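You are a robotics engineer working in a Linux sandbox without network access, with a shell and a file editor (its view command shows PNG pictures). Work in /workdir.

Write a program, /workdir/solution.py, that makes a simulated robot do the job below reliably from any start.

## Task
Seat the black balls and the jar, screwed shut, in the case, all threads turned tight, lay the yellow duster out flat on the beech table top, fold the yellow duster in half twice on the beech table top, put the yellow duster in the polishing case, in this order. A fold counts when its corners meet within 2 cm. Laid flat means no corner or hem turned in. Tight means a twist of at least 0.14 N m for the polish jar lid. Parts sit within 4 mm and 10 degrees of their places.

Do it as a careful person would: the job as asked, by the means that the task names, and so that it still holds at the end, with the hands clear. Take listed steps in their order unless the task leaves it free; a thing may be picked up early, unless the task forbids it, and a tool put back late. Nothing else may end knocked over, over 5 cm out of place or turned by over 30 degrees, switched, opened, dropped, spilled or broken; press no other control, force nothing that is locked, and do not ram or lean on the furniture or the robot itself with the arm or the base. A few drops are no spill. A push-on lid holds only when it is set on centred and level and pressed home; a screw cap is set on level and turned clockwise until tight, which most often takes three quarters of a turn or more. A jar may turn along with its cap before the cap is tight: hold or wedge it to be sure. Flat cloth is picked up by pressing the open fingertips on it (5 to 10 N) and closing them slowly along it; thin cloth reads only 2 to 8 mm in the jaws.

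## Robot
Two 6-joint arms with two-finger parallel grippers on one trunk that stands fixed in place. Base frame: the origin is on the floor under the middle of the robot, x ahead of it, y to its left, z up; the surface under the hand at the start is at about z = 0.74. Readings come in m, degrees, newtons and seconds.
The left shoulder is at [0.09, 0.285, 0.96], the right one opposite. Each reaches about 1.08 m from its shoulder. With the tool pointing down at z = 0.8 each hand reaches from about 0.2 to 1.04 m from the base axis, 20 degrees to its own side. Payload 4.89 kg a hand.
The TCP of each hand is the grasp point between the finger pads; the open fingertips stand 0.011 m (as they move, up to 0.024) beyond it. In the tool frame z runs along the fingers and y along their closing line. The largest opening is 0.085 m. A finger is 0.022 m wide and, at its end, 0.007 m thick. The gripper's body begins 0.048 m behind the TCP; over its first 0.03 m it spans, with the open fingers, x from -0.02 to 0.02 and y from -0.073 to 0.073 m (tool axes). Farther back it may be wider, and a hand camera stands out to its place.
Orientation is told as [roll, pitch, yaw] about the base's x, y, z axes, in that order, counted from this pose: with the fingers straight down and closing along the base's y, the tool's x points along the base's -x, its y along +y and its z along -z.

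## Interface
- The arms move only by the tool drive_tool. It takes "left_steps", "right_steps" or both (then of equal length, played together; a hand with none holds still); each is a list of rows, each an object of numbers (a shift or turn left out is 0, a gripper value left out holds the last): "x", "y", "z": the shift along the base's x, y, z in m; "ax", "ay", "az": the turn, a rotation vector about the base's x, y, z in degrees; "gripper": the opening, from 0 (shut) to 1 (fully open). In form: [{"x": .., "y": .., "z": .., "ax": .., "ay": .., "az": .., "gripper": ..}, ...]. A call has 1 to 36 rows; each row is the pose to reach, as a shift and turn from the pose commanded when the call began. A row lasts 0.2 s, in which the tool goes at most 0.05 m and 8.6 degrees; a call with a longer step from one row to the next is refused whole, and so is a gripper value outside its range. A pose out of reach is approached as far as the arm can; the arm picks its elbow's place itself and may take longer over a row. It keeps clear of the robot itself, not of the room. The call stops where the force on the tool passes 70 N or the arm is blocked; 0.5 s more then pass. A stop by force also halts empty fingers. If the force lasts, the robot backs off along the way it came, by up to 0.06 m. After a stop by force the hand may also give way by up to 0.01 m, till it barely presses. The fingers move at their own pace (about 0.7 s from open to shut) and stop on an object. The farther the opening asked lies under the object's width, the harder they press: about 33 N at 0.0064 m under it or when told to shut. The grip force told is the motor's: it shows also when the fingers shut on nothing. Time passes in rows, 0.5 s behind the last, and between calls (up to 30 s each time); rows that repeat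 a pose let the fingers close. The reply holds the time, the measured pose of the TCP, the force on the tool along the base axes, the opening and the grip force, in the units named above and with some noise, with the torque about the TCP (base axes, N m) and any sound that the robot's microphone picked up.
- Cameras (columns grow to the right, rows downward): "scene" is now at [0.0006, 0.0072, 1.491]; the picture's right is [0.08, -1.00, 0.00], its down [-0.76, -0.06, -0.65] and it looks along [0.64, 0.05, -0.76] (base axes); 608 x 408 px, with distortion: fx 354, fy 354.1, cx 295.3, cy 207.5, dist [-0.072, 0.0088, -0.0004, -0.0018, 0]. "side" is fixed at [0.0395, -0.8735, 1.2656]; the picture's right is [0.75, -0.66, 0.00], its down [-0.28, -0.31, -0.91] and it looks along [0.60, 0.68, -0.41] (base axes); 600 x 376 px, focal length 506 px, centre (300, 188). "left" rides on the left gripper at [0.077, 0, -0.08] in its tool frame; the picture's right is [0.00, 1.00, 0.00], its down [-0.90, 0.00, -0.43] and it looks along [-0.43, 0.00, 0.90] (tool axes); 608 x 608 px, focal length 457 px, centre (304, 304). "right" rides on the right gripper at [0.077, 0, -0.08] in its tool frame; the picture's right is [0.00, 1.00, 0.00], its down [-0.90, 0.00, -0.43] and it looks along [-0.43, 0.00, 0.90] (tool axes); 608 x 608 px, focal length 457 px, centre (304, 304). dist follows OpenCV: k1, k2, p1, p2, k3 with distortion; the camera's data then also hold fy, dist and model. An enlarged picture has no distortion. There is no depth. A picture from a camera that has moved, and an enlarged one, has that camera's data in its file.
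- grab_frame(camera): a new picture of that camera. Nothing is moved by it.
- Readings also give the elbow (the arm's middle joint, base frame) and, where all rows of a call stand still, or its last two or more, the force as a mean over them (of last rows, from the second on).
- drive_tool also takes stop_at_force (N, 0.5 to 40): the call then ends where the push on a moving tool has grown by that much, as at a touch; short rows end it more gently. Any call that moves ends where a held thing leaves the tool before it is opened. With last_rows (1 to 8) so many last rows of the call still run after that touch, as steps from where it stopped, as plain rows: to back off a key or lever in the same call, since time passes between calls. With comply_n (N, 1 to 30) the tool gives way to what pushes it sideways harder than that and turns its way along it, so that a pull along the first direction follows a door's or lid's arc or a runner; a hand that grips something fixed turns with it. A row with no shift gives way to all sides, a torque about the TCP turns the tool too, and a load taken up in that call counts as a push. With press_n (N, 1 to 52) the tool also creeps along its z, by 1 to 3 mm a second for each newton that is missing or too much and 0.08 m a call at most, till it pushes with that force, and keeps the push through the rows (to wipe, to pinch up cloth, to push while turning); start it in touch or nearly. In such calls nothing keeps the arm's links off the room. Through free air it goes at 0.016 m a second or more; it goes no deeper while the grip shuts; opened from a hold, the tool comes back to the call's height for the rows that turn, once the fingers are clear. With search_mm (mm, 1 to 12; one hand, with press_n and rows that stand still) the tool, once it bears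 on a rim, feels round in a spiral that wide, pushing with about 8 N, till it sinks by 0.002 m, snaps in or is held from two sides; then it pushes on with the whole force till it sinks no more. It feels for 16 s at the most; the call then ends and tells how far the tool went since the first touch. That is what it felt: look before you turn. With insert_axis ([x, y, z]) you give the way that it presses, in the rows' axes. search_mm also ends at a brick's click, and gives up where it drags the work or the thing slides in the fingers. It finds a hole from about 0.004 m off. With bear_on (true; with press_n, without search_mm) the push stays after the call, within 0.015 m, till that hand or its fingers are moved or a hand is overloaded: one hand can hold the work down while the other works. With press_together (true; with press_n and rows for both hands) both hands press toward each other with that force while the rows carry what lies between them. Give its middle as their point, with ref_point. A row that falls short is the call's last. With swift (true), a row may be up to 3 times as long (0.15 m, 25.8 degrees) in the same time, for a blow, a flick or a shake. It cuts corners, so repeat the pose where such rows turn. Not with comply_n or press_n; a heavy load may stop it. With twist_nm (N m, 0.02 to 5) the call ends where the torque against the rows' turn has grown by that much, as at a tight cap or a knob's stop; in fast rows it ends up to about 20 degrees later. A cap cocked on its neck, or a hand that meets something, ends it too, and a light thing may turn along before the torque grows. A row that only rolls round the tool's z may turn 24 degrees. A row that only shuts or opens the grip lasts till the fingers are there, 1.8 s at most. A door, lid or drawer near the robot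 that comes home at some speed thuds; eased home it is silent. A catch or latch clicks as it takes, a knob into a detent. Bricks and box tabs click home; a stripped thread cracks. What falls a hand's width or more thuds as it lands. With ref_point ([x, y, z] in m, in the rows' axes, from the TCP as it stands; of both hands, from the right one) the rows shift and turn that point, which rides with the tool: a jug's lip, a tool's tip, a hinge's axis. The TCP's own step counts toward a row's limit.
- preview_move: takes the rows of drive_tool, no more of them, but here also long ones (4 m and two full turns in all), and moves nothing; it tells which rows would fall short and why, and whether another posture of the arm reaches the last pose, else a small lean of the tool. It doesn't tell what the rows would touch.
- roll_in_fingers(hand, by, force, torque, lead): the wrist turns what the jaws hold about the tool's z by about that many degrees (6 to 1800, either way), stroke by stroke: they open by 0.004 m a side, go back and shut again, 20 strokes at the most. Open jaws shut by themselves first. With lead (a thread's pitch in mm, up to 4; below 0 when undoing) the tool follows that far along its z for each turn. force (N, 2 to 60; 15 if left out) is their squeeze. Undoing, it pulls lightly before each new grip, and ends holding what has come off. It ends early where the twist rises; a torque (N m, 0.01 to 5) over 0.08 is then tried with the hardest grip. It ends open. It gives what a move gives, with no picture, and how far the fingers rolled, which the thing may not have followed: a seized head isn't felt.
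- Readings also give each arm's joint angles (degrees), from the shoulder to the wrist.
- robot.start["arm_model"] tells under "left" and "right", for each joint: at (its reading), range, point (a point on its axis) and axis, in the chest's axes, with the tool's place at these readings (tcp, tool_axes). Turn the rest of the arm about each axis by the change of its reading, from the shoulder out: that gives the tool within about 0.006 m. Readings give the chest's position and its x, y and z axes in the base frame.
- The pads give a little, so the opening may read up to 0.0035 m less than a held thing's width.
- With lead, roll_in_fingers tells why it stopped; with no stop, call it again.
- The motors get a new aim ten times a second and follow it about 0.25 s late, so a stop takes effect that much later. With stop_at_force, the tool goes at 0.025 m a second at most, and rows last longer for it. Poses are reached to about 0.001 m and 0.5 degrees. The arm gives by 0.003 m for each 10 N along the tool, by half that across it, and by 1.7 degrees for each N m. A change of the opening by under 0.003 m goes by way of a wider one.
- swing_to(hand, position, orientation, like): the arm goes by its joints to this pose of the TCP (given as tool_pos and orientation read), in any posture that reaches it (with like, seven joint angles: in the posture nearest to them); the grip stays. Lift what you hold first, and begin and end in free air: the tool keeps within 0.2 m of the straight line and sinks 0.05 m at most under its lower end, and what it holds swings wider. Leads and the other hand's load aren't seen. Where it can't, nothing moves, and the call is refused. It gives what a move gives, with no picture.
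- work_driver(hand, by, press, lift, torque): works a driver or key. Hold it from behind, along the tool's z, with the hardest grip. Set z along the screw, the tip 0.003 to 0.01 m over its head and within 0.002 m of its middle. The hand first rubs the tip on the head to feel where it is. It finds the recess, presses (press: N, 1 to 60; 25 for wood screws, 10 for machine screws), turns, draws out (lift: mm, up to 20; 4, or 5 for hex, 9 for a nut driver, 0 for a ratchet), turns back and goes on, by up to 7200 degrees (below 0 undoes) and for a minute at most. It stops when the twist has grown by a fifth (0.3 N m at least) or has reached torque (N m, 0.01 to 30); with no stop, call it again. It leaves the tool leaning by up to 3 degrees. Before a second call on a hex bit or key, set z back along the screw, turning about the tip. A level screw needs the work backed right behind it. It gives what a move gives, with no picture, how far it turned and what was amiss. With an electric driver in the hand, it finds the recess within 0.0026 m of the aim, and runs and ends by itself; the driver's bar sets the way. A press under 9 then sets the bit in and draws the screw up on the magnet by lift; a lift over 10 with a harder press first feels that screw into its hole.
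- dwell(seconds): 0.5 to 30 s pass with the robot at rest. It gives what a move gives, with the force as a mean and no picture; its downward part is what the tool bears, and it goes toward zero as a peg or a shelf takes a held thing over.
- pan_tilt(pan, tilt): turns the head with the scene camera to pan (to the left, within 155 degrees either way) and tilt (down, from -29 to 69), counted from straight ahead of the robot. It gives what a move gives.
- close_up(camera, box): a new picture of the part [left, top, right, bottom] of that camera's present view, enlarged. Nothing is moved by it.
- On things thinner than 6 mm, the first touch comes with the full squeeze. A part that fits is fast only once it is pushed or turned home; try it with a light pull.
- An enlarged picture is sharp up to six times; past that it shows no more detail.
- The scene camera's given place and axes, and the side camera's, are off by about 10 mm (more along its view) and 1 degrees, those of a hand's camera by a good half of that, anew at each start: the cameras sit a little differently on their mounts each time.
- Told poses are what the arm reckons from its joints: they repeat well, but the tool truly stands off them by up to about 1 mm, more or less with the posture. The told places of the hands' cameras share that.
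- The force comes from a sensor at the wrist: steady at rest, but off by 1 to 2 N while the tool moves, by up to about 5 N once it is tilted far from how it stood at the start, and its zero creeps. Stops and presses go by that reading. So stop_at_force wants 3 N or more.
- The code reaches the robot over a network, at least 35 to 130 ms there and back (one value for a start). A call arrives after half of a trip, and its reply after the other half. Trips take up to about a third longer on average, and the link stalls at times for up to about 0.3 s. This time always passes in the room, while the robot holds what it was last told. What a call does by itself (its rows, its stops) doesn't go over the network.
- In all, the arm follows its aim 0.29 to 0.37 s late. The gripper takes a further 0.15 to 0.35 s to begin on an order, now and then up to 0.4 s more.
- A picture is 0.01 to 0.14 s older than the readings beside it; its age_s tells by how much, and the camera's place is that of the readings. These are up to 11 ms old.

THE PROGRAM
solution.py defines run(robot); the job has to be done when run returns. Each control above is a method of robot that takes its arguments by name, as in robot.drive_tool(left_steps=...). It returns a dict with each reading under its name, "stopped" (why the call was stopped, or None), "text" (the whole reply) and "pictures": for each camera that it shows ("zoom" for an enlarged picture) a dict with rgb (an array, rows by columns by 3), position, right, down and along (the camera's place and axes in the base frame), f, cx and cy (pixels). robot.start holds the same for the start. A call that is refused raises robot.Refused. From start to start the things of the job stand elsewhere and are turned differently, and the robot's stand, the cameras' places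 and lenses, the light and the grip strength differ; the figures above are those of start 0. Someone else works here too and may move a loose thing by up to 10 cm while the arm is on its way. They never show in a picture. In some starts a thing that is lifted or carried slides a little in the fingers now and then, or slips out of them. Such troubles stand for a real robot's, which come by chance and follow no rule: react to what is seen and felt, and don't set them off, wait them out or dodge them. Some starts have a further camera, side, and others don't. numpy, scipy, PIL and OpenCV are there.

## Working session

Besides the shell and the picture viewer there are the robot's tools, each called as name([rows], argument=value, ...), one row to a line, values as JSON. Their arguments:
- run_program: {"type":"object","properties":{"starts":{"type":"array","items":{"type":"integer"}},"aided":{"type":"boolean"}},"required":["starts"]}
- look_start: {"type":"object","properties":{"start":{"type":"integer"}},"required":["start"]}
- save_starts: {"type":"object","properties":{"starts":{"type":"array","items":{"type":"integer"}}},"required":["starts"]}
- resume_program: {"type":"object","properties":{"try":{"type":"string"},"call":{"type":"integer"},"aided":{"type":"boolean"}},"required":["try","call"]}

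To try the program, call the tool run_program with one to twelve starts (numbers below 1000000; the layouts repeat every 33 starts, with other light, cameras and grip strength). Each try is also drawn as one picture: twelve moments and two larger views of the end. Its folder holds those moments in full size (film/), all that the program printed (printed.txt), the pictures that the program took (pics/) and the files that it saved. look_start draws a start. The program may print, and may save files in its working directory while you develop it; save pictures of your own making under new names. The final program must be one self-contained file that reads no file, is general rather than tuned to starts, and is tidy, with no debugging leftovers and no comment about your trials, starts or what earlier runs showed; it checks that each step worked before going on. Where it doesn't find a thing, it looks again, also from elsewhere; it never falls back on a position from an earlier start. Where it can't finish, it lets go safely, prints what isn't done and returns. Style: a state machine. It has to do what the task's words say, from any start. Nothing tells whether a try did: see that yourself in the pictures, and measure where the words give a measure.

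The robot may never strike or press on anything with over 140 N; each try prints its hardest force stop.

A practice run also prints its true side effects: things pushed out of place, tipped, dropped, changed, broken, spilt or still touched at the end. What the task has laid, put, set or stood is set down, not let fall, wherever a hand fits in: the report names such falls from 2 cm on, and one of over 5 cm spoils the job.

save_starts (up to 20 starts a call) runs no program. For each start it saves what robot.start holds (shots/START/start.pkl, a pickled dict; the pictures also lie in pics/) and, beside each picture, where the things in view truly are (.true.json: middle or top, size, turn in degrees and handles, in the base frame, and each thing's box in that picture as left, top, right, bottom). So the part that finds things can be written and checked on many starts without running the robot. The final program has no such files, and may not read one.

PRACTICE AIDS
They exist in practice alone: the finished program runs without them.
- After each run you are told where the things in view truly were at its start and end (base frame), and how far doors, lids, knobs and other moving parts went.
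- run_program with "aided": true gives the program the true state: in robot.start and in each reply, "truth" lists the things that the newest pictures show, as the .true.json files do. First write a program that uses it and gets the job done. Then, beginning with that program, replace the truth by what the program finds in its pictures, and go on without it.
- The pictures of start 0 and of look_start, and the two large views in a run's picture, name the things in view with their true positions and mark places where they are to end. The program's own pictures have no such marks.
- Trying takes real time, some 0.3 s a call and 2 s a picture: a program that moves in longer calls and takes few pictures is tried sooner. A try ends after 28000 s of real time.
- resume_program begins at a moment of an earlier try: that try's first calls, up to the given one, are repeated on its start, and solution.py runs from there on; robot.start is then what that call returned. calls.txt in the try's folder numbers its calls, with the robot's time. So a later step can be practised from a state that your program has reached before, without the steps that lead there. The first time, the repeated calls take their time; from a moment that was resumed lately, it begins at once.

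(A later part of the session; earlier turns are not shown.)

View /workdir/tmp/m.png

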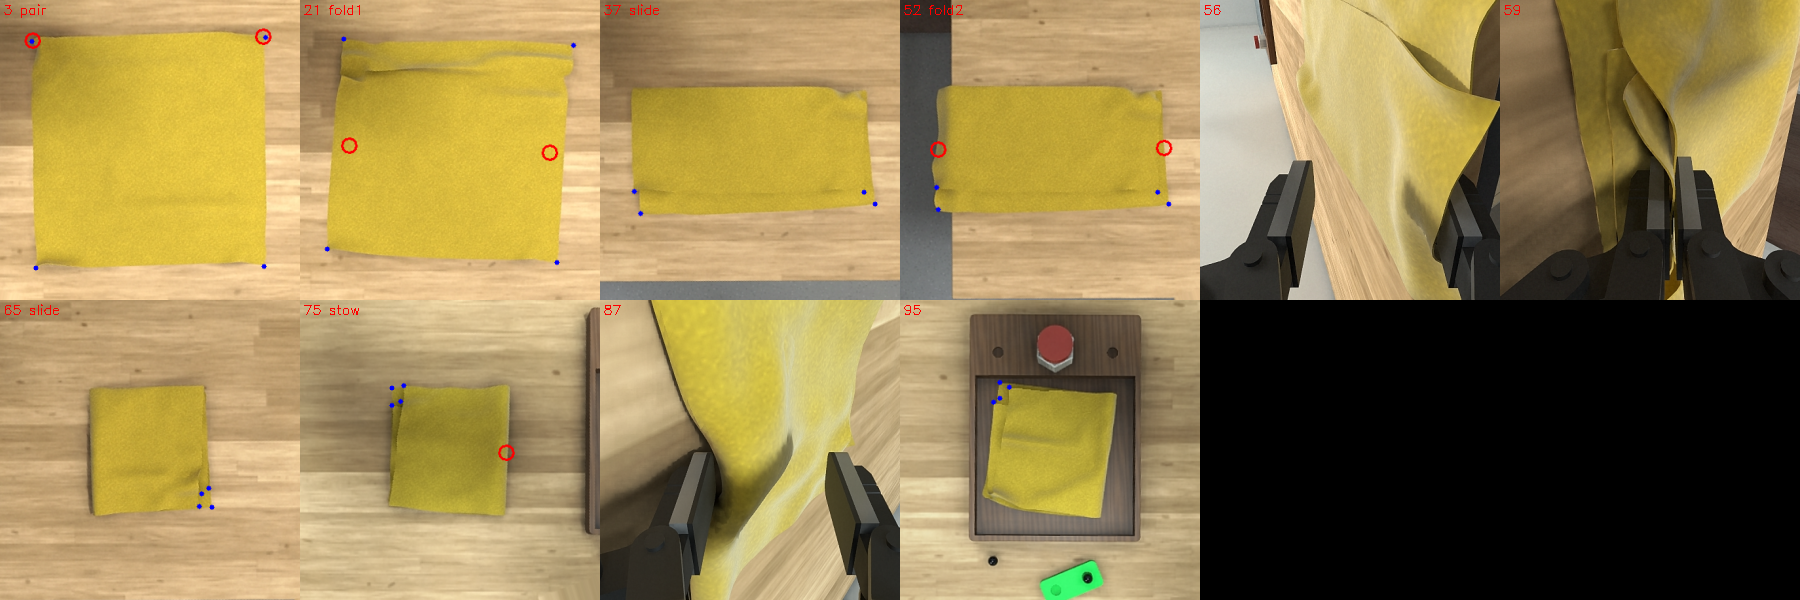

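```bash
cd /workdir && ls src exp && wc -l src/*.py && cat src/h_fingers.py
```

```text
exp:
base0.py
e1.py
e10.py
e11.py
e12.py
e13.py
e14.py
e15.py
e16.py
e17.py
e18.py
e19.py
e2.py
e20.py
e21.py
e22.py
e23.py
e3.py
e4.py
e5.py
e6.py
e7.py
e8.py
e9.py
full.py

src:
a_core.py
b_view.py
c_find.py
d_parts.py
dbg.py
e_duster.py
f_bench.py
g_parts.py
h_fingers.py
i_folder.py
j_job.py
  343 src/a_core.py
  133 src/b_view.py
   62 src/c_find.py
  123 src/d_parts.py
   57 src/dbg.py
   85 src/e_duster.py
   88 src/f_bench.py
  245 src/g_parts.py
  241 src/h_fingers.py
  300 src/i_folder.py
  125 src/j_job.py
 1802 total


# ---------------------------------------------------------------- handling cloth

# A hold closes the fingers along a bearing: astride a point or, with a sweep, one finger from that point to the other.
# It then takes the point through its stops: rows of x, y, height over the table, turn, and lean in x and y.
Hold = namedtuple("Hold", "point closing sweep stops")
Move = namedtuple("Move", "cost routes")
PINCH_FORCE, STROKE_FORCE = 7, 4
EDGE_WIDTH = 0.045
P = dict(depth=0.015, skim=1.8, g=20, lift=0.015, brink=70, tilt=35, arch=0.04, scoop=0.026, short=0.008, foldw=0.032)  #DBG


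def stop(point, height, turn=0.0, lean=(0.0, 0.0)):
    return np.r_[point, height, turn, lean]


def carried(point, first, way):
    """The stops of a point that rides with a frame through a list of frames and heights."""
    turns = np.unwrap([0] + [frame.angle - first.angle for frame, _ in way], period=360)[1:]
    return [stop(frame.to_base(first.to_local(point)), height, turn) for (frame, height), turn in zip(way, turns)]


def cheapest(moves):
    return min(filter(None, moves), key=lambda move: move.cost, default=None)


def lower_tip(yaw, lean, width):
    """The end, in tool axes, of the lower pad of a hand that leans along its closing line."""
    return np.array([0.0, -np.sign(heading(yaw + 90) @ lean) * width / 2, tip_length(width)])


class Fingers:
    """Plans and makes the moves of one or both hands on cloth."""

    def __init__(self, rig):
        self.rig = rig

    def postures(self, hand, hold, slack, tilts):
        """The poses in which a hand can begin a hold, each with its cost and the tilt that it keeps."""
        arm, postures = self.rig.arms[hand], []
        azimuths = [arm.azimuth(point) for point in (hold.point, hold.stops[-1])]
        for turn, side, tilt in itertools.product(range(-slack, slack + 1, 15), (90, -90), tilts):
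            yaw = azimuths[0] + wrap(hold.closing + side + turn - azimuths[0])
            wound = max(abs(yaw - azimuths[0]), abs(yaw + hold.stops[-1][3] - azimuths[1]))
            middle = above(hold.point + hold.sweep / 2 * heading(hold.closing + turn), 0.0)
            pose = arm.pitching(TIP, middle, yaw, tilt) if wound < 155 else None
            if pose is not None:
                postures.append((abs(turn) / 25 + np.linalg.norm(pose[4:]) / 20 + (wound / 140) ** 3, pose, tilt))
        return postures

    def route(self, hand, hold, first, tilt):
        """A hold's poses: open, closed, and through its stops; None if one is out of reach."""
        arm, line = self.rig.arms[hand], heading(first[3] + 90)
        sweep = hold.sweep * np.sign(line @ heading(hold.closing))
        poses = [first, shifted(first, sweep / 2 * line)]
        for x, y, height, turn, *lean in divided(hold.stops):
            yaw = first[3] + turn
            point = above((x, y) + sweep * heading(yaw + 90), height)
            if height < 0.021 and not any(lean):
                pose = arm.pitching(TIP, point, yaw, tilt, 44)
            else:
                pose = arm.leaning(TIP, point, yaw, lean + tilt * heading(yaw), 76)
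            if pose is None or np.linalg.norm(pose[4:]) > 50 + 60 * height:
                return None
            poses.append(pose)
        return [raised(pose, FINGER_HALF_WIDTH * np.sin(np.radians(np.linalg.norm(pose[4:])))) for pose in poses]

    def plan(self, holds, slack=0):
        """The cheapest move that gives one or two holds to the hands, or None."""
        tilts = (0,) if len(holds) == 1 else (0, 10, -10, 20, -20)
        postures = {(hand, index): self.postures(hand, hold, slack, tilts)
                    for hand in HANDS for index, hold in enumerate(holds)}

        @functools.cache
        def route(hand, index, choice):
            return self.route(hand, holds[index], *postures[hand, index][choice][1:])

        def best(hands):
            options = [[(posture[0], hand, index, choice) for choice, posture in enumerate(postures[hand, index])]
                       for index, hand in enumerate(hands)]
            for picks in sorted(itertools.product(*options), key=lambda picks: sum(pick[0] for pick in picks))[:250]:
                routes = {pick[1]: route(*pick[1:]) for pick in picks}
                if all(routes.values()) and (len(holds) == 1 or all(
                        self.rig.gap(dict(zip(routes, poses))) > 0.02 for poses in zip(*routes.values()))):
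                    leans = [distance(poses[-1][4:], hold.stops[-1][4:]) for poses, hold in zip(routes.values(), holds)]
                    return Move(sum(pick[0] for pick in picks) + sum(leans) / 30, routes)
            return None

        return cheapest(map(best, itertools.permutations(HANDS, len(holds))))

    def edge_plan(self, approach, stops):
        """A move that leads the lower fingertip under an edge and takes that through some stops, or None."""
        moves, lean = [], stops[0][4:]
        for hand, arm in self.rig.arms.items():
            yaw = arm.azimuth(approach[0]) + wrap(bearing(lean) + 90 - arm.azimuth(approach[0]), 180)
            route = [pose_with(lower_tip(yaw, lean, EDGE_WIDTH), point, yaw, lean) for point in approach]
            route += [pose_with(TIP, above(row, row[2]), yaw + row[3], row[4:]) for row in divided(stops, 2)]
            spare = min(map(arm.spare, route))
            if spare > 0 and min(math.hypot(*joint[:2]) for joint in arm.wrist(route[0])) > TRUNK_ROOM:
                moves.append(Move(-spare, {hand: route}))
        return cheapest(moves)

    def slide_plan(self, start, end, turn):
        """A move that keeps both open fingertips on the table from one point to another, or None."""
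        moves = []
        for (hand, arm), roll in itertools.product(self.rig.arms.items(), range(-60, 61, 15)):
            yaw = arm.azimuth(start) + roll - turn / 2
            route = [arm.pitching(UP * tip_length(0.08), above(point, 0.0), angle)
                     for point, angle in ((start, yaw), (end, yaw + turn))]
            if all(pose is not None for pose in route):
                moves.append(Move(sum(np.linalg.norm(pose[4:]) for pose in route) / 25 + abs(roll) / 300, {hand: route}))
        return cheapest(moves)

    def hover(self, poses, width, height=0.12):
        """Brings the hands over these poses."""
        self.rig.travel({hand: self.rig.arms[hand].lifted(pose, height) for hand, pose in poses.items()}, height, width)

    def press(self, hands, force, depth=0.035):
        for hand in hands:
            self.rig.touch(hand, depth)
        self.rig.call("drive_tool", **{hand + "_steps": [{"z": 0.0}] * 5 for hand in hands}, press_n=force)

    def land(self, move, width, force, floor=0.0):
        """Presses the fingertips on the cloth where a move begins; it may lie this high over the table."""
        if move is None:
            raise Setback("the duster lies out of reach")
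        poses = {hand: raised(route[0], floor) for hand, route in move.routes.items()}
        self.hover(poses, width)
        self.rig.move_all({hand: [raised(pose, 0.04), raised(pose, 0.014)] for hand, pose in poses.items()}, pace=0.025)
        self.press(poses, force, floor + 0.035)

    def rub(self, shifts, widths, force):
        """Takes the pressed fingertips slowly from one opening to another while the hands shift."""
        shares, steps = np.r_[np.linspace(0, 1, 12), 1], {}
        for hand, shift in shifts.items():
            pose = self.rig.pose(hand)
            steps[hand + "_steps"] = [self.rig.row(pose, shifted(pose, late * shift), np.interp(share, (0, 1), widths))
                                      for late, share in itertools.pairwise(shares)]
        self.rig.call("drive_tool", **steps, press_n=force)

    def begin(self, move, widths, force, floor=0.0):
        self.land(move, widths[0], force, floor)
        self.rub({hand: route[1] - route[0] for hand, route in move.routes.items()}, widths, force)
        self.rig.follow({hand: [raised(self.rig.pose(hand), 0.007)] for hand in move.routes}, pace=0.002)

    def pinch(self, move, width, floor=0.0):
        self.begin(move, (width, 0.0), PINCH_FORCE, floor)
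        self.check_hold(move.routes)

    def check_hold(self, hands):
        DBG.widths(hands)  #DBG
        if min(map(self.rig.width, hands)) < 0.0013:
            raise Setback("the fingers have no hold of the duster")

    def arch(self, edge, inward, span):
        """Pushes an edge together until it bulges up between the fingers."""
        point = edge + 0.014 * inward
        move = self.plan([Hold(point, bearing(inward) + 90, 0.0, [stop(point, 0.02)])], slack=15)
        self.begin(move, (0.08, span), 3)
        self.withdraw(move.routes)

    def scoop(self, move):
        """Slides the lower finger along the table under an arched edge, and takes hold."""
        rig = self.rig
        (hand, route), = move.routes.items()
        self.hover({hand: route[0]}, EDGE_WIDTH)
        rig.move(hand, raised(route[0], 0.04), raised(route[0], 0.012), pace=0.025)
        rig.touch(hand, 0.02)
        level = min(rig.pose(hand)[2] - route[0][2], 0.002) + 0.001
        rig.move(hand, raised(route[0], level), raised(route[1], level), pace=0.008)
        self.close_down(hand, P["lift"])

    def clamp(self, move):
        """Brings the lower finger up under an overhanging edge, and takes hold."""
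        (hand, route), = move.routes.items()
        self.hover({hand: route[0]}, EDGE_WIDTH)
        self.rig.move(hand, raised(route[0], 0.04), route[0], pace=0.02)
        self.rig.move(hand, *route[1:3], pace=0.007)
        self.close_down(hand)

    def close_down(self, hand, rise=0.001):
        """Shuts the upper finger on the lower one, which keeps its place but for a rise."""
        DBG.pic(hand, "pinched")  #DBG
        pose = self.rig.pose(hand)
        yaw, lean = pose[3], pose[4:]
        anchor = place_of(lower_tip(yaw, lean, EDGE_WIDTH), pose)
        rows = []
        for step, width in enumerate(np.r_[np.linspace(EDGE_WIDTH, 0, 10), 0, 0], 1):
            goal = pose_with(lower_tip(yaw, lean, width), raised(anchor, rise * min(step / 3, 1)), yaw, lean)
            rows.append(self.rig.row(pose, goal, width))
        self.rig.call("drive_tool", **{hand + "_steps": rows})
        self.check_hold([hand])

    def slide(self, move):
        self.land(move, 0.08, STROKE_FORCE + 1, floor=0.01)
        (hand, (start, end)), = move.routes.items()
        self.rig.follow({hand: [shifted(self.rig.pose(hand), end - start)]}, pace=0.012, turn_pace=5,
                        press_n=STROKE_FORCE + 1)
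        self.withdraw([hand])

    def carry(self, move, first=2, last=None, pace=0.025):
        self.rig.move_all({hand: route[first:last] for hand, route in move.routes.items()}, pace=pace)
        if last:
            self.check_hold(move.routes)

    def stretch(self, move, slack):
        """Draws the hands apart until the held hem is taut; returns the move, widened to match."""
        rig = self.rig
        poses = {hand: rig.pose(hand) for hand in HANDS}
        out = {hand: unit(place_of(TIP, poses[hand]) - place_of(TIP, poses[OTHER[hand]])) for hand in HANDS}
        taut = rig.follow({hand: [shifted(poses[hand], out[hand] * slack / 2)] for hand in HANDS},
                          pace=0.002, stop_at_force=3)
        gain = distance(rig.pose("left")[:3], poses["left"][:3]) - 0.004 * bool(taut)
        return move._replace(routes={hand: [shifted(pose, gain * out[hand]) for pose in route]
                                     for hand, route in move.routes.items()})

    def outward(self, hand, centre):
        """The way along the fingers' closing line that leads away from a point."""
        pose = self.rig.pose(hand)
        line = heading(pose[3] + 90)
        return line * np.sign(line @ (place_of(TIP, pose)[:2] - centre))

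    def withdraw(self, hands):
        rig = self.rig
        rig.follow({hand: [rig.arms[hand].lifted(rig.pose(hand), 0.1)] for hand in hands}, pace=0.02)

    def brush_off(self, hands, centre, length=0.045, rise=0.0):
        """Opens the fingers a little and draws them outward off the cloth, which lays the held part down."""
        rig = self.rig
        rig.follow({hand: [raised(rig.pose(hand), rise / 3)] * 3 for hand in hands}, width=0.016)
        ends = {hand: shifted(rig.pose(hand), np.r_[length * self.outward(hand, centre), rise]) for hand in hands}
        rig.follow({hand: [rig.arms[hand].lifted(end, 0)] for hand, end in ends.items()}, pace=0.01)
        self.withdraw(hands)

    def unpinch(self, hands, centre, width):
        """Presses the fingers down and opens them outward, which draws the pinched fold flat."""
        self.press(hands, STROKE_FORCE + 1)
        shifts = {hand: self.outward(hand, centre) * (width / 2 + 0.012) for hand in hands}
        self.rub(shifts, (0.004, width + 0.004), STROKE_FORCE + 1)
        self.withdraw(hands)
```

```bash
cd /workdir && cat src/i_folder.py
```

```text
# ---------------------------------------------------------------- spreading, folding and stowing

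PINCH_WIDTH = 0.036
OVERHANG, BRINK_GAP = 0.028, 0.005
EDGE_LEAN = 49


class Folder:
    """Spreads, folds and stows the duster."""

    def __init__(self, bench):
        self.bench, self.rig, self.fingers = bench, bench.rig, Fingers(bench.rig)
        self.site = self.place = None
        self.folds = self.hangs = self.strokes = self.spine = 0
        self.tried, self.held, self.turned = [], [], False

    def choose_site(self):
        """The place and direction for spreading the duster that both hands reach best."""
        bench, choices = self.bench, []
        for along, turn in itertools.product(np.arange(-0.5, 0.5, 0.02), range(-60, 61, 30)):
            depth = 0.05 + DUSTER_SIDE / 2 * abs(heading(turn)).sum()
            site = Frame(bench.table.to_base([depth - bench.half[0], along]), bench.table.angle + turn)
            corners = site.to_base(rectangle(DUSTER_SIDE / 2))
            room = self.room_by_case(site.origin) - 0.002 * abs(turn)
            if abs(along) < bench.half[1] - 0.23 and room > 0.21:
                reach = max(distance(corner, self.rig.arms[hand].base[:2]) for corner, hand in zip(corners[::3], HANDS))
                choices.append((max(reach, 0.9) + 0.01 * reach - 0.3 * min(room, 0.27) + abs(turn) / 900, site))
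        return min(choices, key=lambda choice: choice[0])[1]

    def trail(self, length):
        """Frames and heights that let this much hanging cloth down before the table and draw it onto the edge."""
        table, site = self.bench.table, self.site
        slant = (site.angle - table.angle) / 2
        depth, along = table.to_local(site.origin) + (self.bench.half[0], 0)
        edge = table.to_base([-self.bench.half[0], along - depth * np.tan(np.radians(slant))])
        before = Frame(edge - 0.04 * table.axes[0], table.angle)
        return [(before, length + 0.05), (before, length - 0.08),
                (Frame(edge + 0.2 * length * table.axes[0], table.angle + 0.7 * slant), 0.05)]

    def ahead(self, along):
        return Frame(self.site.to_base([along, 0]), self.site.angle)

    def see(self):
        """The duster's shape, from a view of all of it."""
        bench = self.bench
        self.site = self.site or self.choose_site()
        wide = (find_duster(view, view.ground(view.centre), 0.5, 0.002) for view in bench.search_views())
        known = [] if self.place is None else [self.place]
        for place in itertools.chain(known, (shape.centre for shape in wide if shape)):
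            for _ in range(3):
                shape = find_duster(bench.overview(place, 0.52, lean=-12), place)
                if shape is None or shape.whole and distance(shape.centre, place) < 0.08:
                    break
                place = shape.centre
            if shape:
                self.place = shape.centre
                DBG.cloth("seen"); DBG.pics[-1]["tag"] = "duster"; DBG.seen = DBG.pics[-1]; DBG.note(folds=self.folds, cover=shape.cover); DBG.snap(self)  #DBG
                return shape
        raise Setback("the duster is not in sight")

    def draw_out(self, tip, floor=0.0):
        """Hangs the duster from one tip and trails it over the site, which bares its other corners."""
        middle = self.site.origin + 0.02 * self.away()
        way = unit(self.bench.table.axes[0] + 0.7 * self.away())
        stops = [stop(tip.point, 0.06), stop((tip.point + self.place) / 2, 0.25)]
        stops += [stop(middle + along * way, height) for along, height in (
            (-0.12, 0.42), (-0.12, 0.39), (0.19, 0.035), (0.24, 0.004))]
        move = self.fingers.plan([Hold(tip.point, bearing(tip.inward), 0.04, stops)], slack=45)
        if move:
            DBG.note(op="single", picks=[tip.point], cost=move.cost)  #DBG
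            self.tried.append(tip.point)
            self.fingers.pinch(move, 0.04, floor)
            self.fingers.carry(move, pace=0.035)
            self.place, self.tried, self.held, self.hangs, self.turned = middle + 0.05 * way, [], [], 0, False
            self.fingers.brush_off(move.routes, self.place, 0.03)
        return bool(move)

    def hem(self, tips):
        """The frame midway between two tips that faces away from the rest of the duster."""
        a, b = (tip.point for tip in tips)
        out = heading(bearing(a - b) + 90)
        return Frame((a + b) / 2, bearing(out * np.sign(out @ (a - self.place))))

    def hang_plan(self, tips):
        """A move that lifts the duster by two tips and draws it over the table's edge onto the site, same side up."""
        hem, holds = self.hem(tips), []
        if abs(wrap(self.bench.table.angle - hem.angle)) > 110:
            return None
        way = [(Frame(hem.to_base([-0.02, 0]), hem.angle), 0.04),
               (Frame((hem.origin + self.place) / 2, hem.angle), 0.28),
               *self.trail(DUSTER_SIDE), (self.ahead(0.15), 0.02), (self.ahead(0.138), 0.004)]
        for tip in tips:
            point = tip.point + P["depth"] * tip.inward
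            closing = hem.angle + 180 + P["g"] * np.sign(hem.to_local(point)[1])
            holds.append(Hold(point, closing, PINCH_WIDTH, carried(point, hem, way)))
        return self.fingers.plan(holds, slack=45)

    def lay_out(self, tips):
        """Lays the duster out by two tips, or first turns it for that; tells whether either could be done."""
        move = self.hang_plan(tips)
        if not self.turned and (move is None or move.cost > 2.6):
            self.turned = True
            self.slide(Frame(self.place, self.hem(tips).angle), self.ahead(-0.02))
            return True
        if move is None:
            return False
        DBG.note(op="pair", picks=[tip.point for tip in tips], cost=move.cost, ends=[r[-1] for r in move.routes.values()])  #DBG
        self.tried += [tip.point for tip in tips]
        self.fingers.pinch(move, PINCH_WIDTH)
        self.hangs += 1
        self.fingers.carry(move, last=7, pace=0.035)
        slack = DUSTER_SIDE - 0.005 - distance(tips[0].point, tips[1].point)
        if slack > 0.01:
            move = self.fingers.stretch(move, slack)
        self.fingers.carry(move, first=7, pace=0.03)
        self.place, self.tried, self.strokes, self.turned = self.site.origin, [], 0, False
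        self.held = [place_of(TIP, route[-1])[:2] for route in move.routes.values()]
        self.fingers.unpinch(HANDS, self.place, PINCH_WIDTH)
        return True

    def smooth(self, corner, inward, reach):
        """Pins the cloth with one finger this far inside a corner, and strokes it lightly outward with the other."""
        move = self.fingers.plan([Hold(corner, bearing(inward), reach, [stop(corner, 0.03)])], slack=30)
        if move:
            (hand, route), = move.routes.items()
            poses = [shifted(pose, np.r_[np.zeros(4), -P["skim"] * inward]) for pose in route[1::-1]]
            self.fingers.begin(move._replace(routes={hand: poses}), (0.003, reach), STROKE_FORCE + 2)
            self.fingers.withdraw([hand])

    def tidy(self, shape):
        """Strokes out the corners of a nearly flat duster that fall short; tells whether there were any."""
        dents = [(corner, -depth_in(shape.outline, corner)) for corner in shape.corners()]
        dents = [(corner, dent) for corner, dent in dents if 0.007 < dent < 0.05]
        self.strokes += 1
        for corner, dent in dents:
            DBG.note(op="smooth", picks=[d[0] for d in dents])  #DBG
            inward = unit(shape.centre - corner)
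            self.smooth(corner + max(0.0, 2 * dent - 0.065) * inward, inward, min(0.08, 0.04 + 2 * dent))
        return bool(dents)

    def retried(self, tip, deeper=0.0):
        """A tip, taken further in and valued less for each time that the fingers missed it."""
        misses = sum(distance(tip.point, point) < 0.03 for point in self.tried)
        point = self.bench.on_table(tip.point + (deeper + 0.008 * misses) * tip.inward, 0.0)
        return Tip(point, tip.inward, tip.merit - 0.25 * misses)

    def pairs(self, shape, tips):
        """The pairs of tips that may be the ends of one hem, the likeliest first."""
        pairs = []
        for a, b in itertools.combinations(tips, 2):
            span = distance(a.point, b.point)
            across = Frame(a.point, bearing(b.point - a.point)).to_local(shape.outline)[:, 1]
            again = sum(distance(tip.point, point) < 0.06 for tip in (a, b) for point in self.held) >= 2
            merit = a.merit + b.merit + 3 * min(span, 0.28) - 12 * min(across.max(), -across.min()) - again
            if 0.15 < span < 0.315 and merit > 0.7:
                pairs.append((merit, (a, b)))
        return [pair for _, pair in sorted(pairs, key=lambda pair: -pair[0])]

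    def spread(self, shape):
        """Opens the duster further, by two corners if two show, else by one tip."""
        if self.folds:
            self.folds, self.hangs = 0, 9
        if min(map(self.room_by_case, shape.outline[::10])) < 0.005:
            tips = [self.retried(tip, 0.03) for tip in shape.tips()]
            if any(self.draw_out(tip, CASE_HEIGHT) for tip in sorted(tips, key=lambda tip: -tip.merit)):
                return
        if shape.cover > 0.88 and not self.strokes and self.tidy(shape):
            return
        tips = [self.retried(tip) for tip in shape.tips() if self.room_by_case(tip.point) > 0.025]
        patience = np.interp(shape.cover, (0.28, 0.6, 0.75, 0.9), (0, 2, 5, 9))
        if self.hangs < patience and any(map(self.lay_out, self.pairs(shape, tips)[:5])):
            return
        if not any(map(self.draw_out, sorted(tips, key=lambda tip: -tip.merit - 6 * distance(tip.point, shape.centre)))):
            raise Setback("no tip of the duster is in reach")

    def away(self):
        """The way from the case toward the site, square to the case's side."""
        case = self.bench.case
        return max((sign * axis for axis in case.axes for sign in (1, -1)),
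                   key=lambda way: way @ (self.site.origin - case.origin))

    def turn_over_plan(self, brink, length):
        """A move that takes the end that overhangs at a brink and lays it on the other, this far in."""
        start, held = brink.to_base([BRINK_GAP, 0]), DUSTER_SIDE - length - BRINK_GAP
        run = length + BRINK_GAP - held - P["short"]
        approach = [above(brink.to_base([out, 0]), height)
                    for out, height in ((0.045, -0.028), (BRINK_GAP + 0.003, -0.026), (BRINK_GAP, 0.002))]
        for first in range(P["brink"], EDGE_LEAN - 1, -7):
            arc = ((0, 0, first), (0.04, 0.12, 0.75 * first), (0.2, 0.28, 22), (0.5, 0.38, 0), (0.8, 0.28, -22),
                   (0.98, 0.11, -45), (1, 0, -52))
            move = self.fingers.edge_plan(approach, [
                stop(start - along * run * brink.axes[0], 0.009 + rise * run, lean=-lean * brink.axes[0])
                for along, rise, lean in arc])
            if move:
                return move._replace(cost=-first)
        return None

    def choose_brink(self):
        """A place on the table's edge, facing outward, from which a hand can make the second fold."""
        bench, choices = self.bench, []
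        for turn, along in itertools.product((90, 180, 270), np.arange(-0.5, 0.5, 0.02)):
            depth, width = bench.half[::-1] if turn % 180 else bench.half
            side = Frame(bench.table.origin, bench.table.angle + turn)
            brink = Frame(side.to_base([depth, along]), side.angle)
            if abs(along) < width - 0.1 and self.room_by_case(brink.to_base([-0.2, 0])) > 0.22:
                move = self.turn_over_plan(brink, DUSTER_SIDE - OVERHANG)
                if move:
                    detour = distance(brink.origin, self.site.origin) + abs(brink.axes[0] @ self.site.axes[0])
                    choices.append((move.cost + 30 * detour, brink))
        if not choices:
            raise Setback("no edge of the table is in reach")
        return min(choices, key=lambda choice: choice[0])[1]

    def halving_plan(self, ends):
        """A move that lifts the duster by the ends of a midline and draws it, doubled, onto the site."""
        line, angle = unit(ends[1] - ends[0]), self.bench.table.angle
        first = Frame(ends.mean(axis=0), angle + wrap(bearing(line) + 90 - angle, 180))
        way = [(first, 0.06), (first, 0.18), *self.trail(DUSTER_SIDE / 2), (self.ahead(0.01), 0.025),
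               (self.ahead(0.035), 0.004)]
        holds = []
        for point in (ends[0] + 0.017 * line, ends[1] - 0.017 * line):
            stops = np.array(carried(point, first, way))
            stops[-3:, 4:] = -P["tilt"] * self.site.axes[0]
            holds.append(Hold(point, first.angle, 0.0, stops))
        move = self.fingers.plan(holds)
        return move and move._replace(cost=move.cost + abs(first.angle - angle) / 60)

    def fold_once(self, shape):
        """Lifts the duster along its midline, so that it hangs double, and lays it down."""
        middles = midpoints(shape.outline[cdist(shape.corners(), shape.outline).argmin(axis=1)])
        move = cheapest(self.halving_plan(ends) for ends in (middles[::2], middles[1::2]))
        if move is None:
            self.slide(box_around(shape.outline, self.site.angle)[0], self.site)
            return
        DBG.note(op="fold1", picks=[place_of(TIP, r[0])[:2] for r in move.routes.values()], cost=move.cost)  #DBG
        self.fingers.pinch(move, P["foldw"])
        self.fingers.carry(move, last=7)
        self.fingers.carry(move, first=7)
        self.place, self.folds = self.ahead(-0.035).origin, 1
        self.fingers.brush_off(HANDS, self.place, 0.03, 0.009)

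    def fold_twice(self, shape):
        """Slides one end of the halved duster over the table's edge, takes it there and lays it on the other."""
        brink, middles = self.choose_brink(), midpoints(shape.corners())
        inner, outer = sorted(max(middles[::2], middles[1::2], key=lambda ends: distance(*ends)), key=brink.axes[0].dot)
        way, length = unit(outer - inner), -brink.to_local(inner)[0]
        move = self.turn_over_plan(Frame(inner + length * way, bearing(way)), length)
        if move is None or abs(wrap(bearing(way) - brink.angle)) > 6 or abs(length + OVERHANG - DUSTER_SIDE) > 0.007:
            self.slide(Frame(inner + (DUSTER_SIDE - 0.1) * way, bearing(way)),
                       Frame(brink.to_base([OVERHANG - 0.1, 0]), brink.angle))
            return
        DBG.note(op="fold2", picks=[inner, outer])  #DBG
        self.fingers.clamp(move)
        self.fingers.carry(move, first=3, pace=0.02)
        self.place, self.folds, self.spine = inner + DUSTER_SIDE / 4 * way, 2, bearing(way)
        DBG.pic(next(iter(move.routes)), "laid")  #DBG
        self.fingers.brush_off(move.routes, self.place, 0.028, 0.015)

    def room_by_case(self, point):
        return -depth_in(self.bench.case.to_base(rectangle(CASE_HALF)), point)

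    def slide(self, start, goal):
        """Slides the duster from one frame to another, or part of the way if one hand hardly reaches both."""
        plans = []
        for share in (1.0, 0.7, 0.5, 0.3):
            shift, turn = share * (goal.origin - start.origin), share * wrap(goal.angle - start.angle)
            move = self.fingers.slide_plan(start.origin, start.origin + shift, turn)
            plans.append((move.cost - share if move else np.inf, move, shift, turn))
        _, move, shift, turn = min(plans, key=lambda plan: plan[0])
        DBG.note(op="slide", cost=move and move.cost)  #DBG
        self.fingers.slide(move)
        end = Frame(start.origin + shift, start.angle + turn)
        self.place, *self.held = end.to_base(start.to_local([self.place, *self.held]))
        self.spine += turn

    def is_stowed(self, shape):
        return (abs(self.bench.case.to_local(shape.outline) - TRAY_AT) < TRAY_HALF + 0.002).all()

    def stow(self, shape):
        """Slides the folded duster up to the case, scoops its spine up and draws it low over the rim into the tray."""
        tray, away = self.bench.case.to_base(TRAY_AT), self.away()
        box, half = box_around(shape.outline, self.spine)
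        edge, inward = max(midpoints(shape.corners()), key=box.axes[0].dot), -box.axes[0]
        ready, end = Frame(tray + 0.275 * away, bearing(-away)), tray - (half[0] - 0.015) * away
        turn = wrap(ready.angle - box.angle)
        stops = [stop(edge + 0.02 * inward, 0.009 + P["lift"], 0, EDGE_LEAN * inward), stop(edge, 0.055, 0, EDGE_LEAN * inward)]
        stops += [stop(point, height, turn, EDGE_LEAN * away) for point, height in (
            (tray + 0.12 * away, 0.055), (tray + 0.05 * away, 0.055), (end + 0.02 * away, 0.03), (end, 0.015))]
        move = self.fingers.edge_plan(above([edge - 0.016 * inward, edge + P["scoop"] * inward], 0.0052), stops)
        if move is None or abs(turn) > 8 or distance(box.origin, ready.origin) > 0.015:
            self.slide(box, ready)
            return
        DBG.note(op="stow", picks=[edge])  #DBG
        self.fingers.arch(edge, inward, P["arch"])
        self.fingers.scoop(move)
        self.fingers.carry(move, pace=0.015)
        self.place = tray
        self.fingers.brush_off(move.routes, tray, 0.022, 0.015)
```

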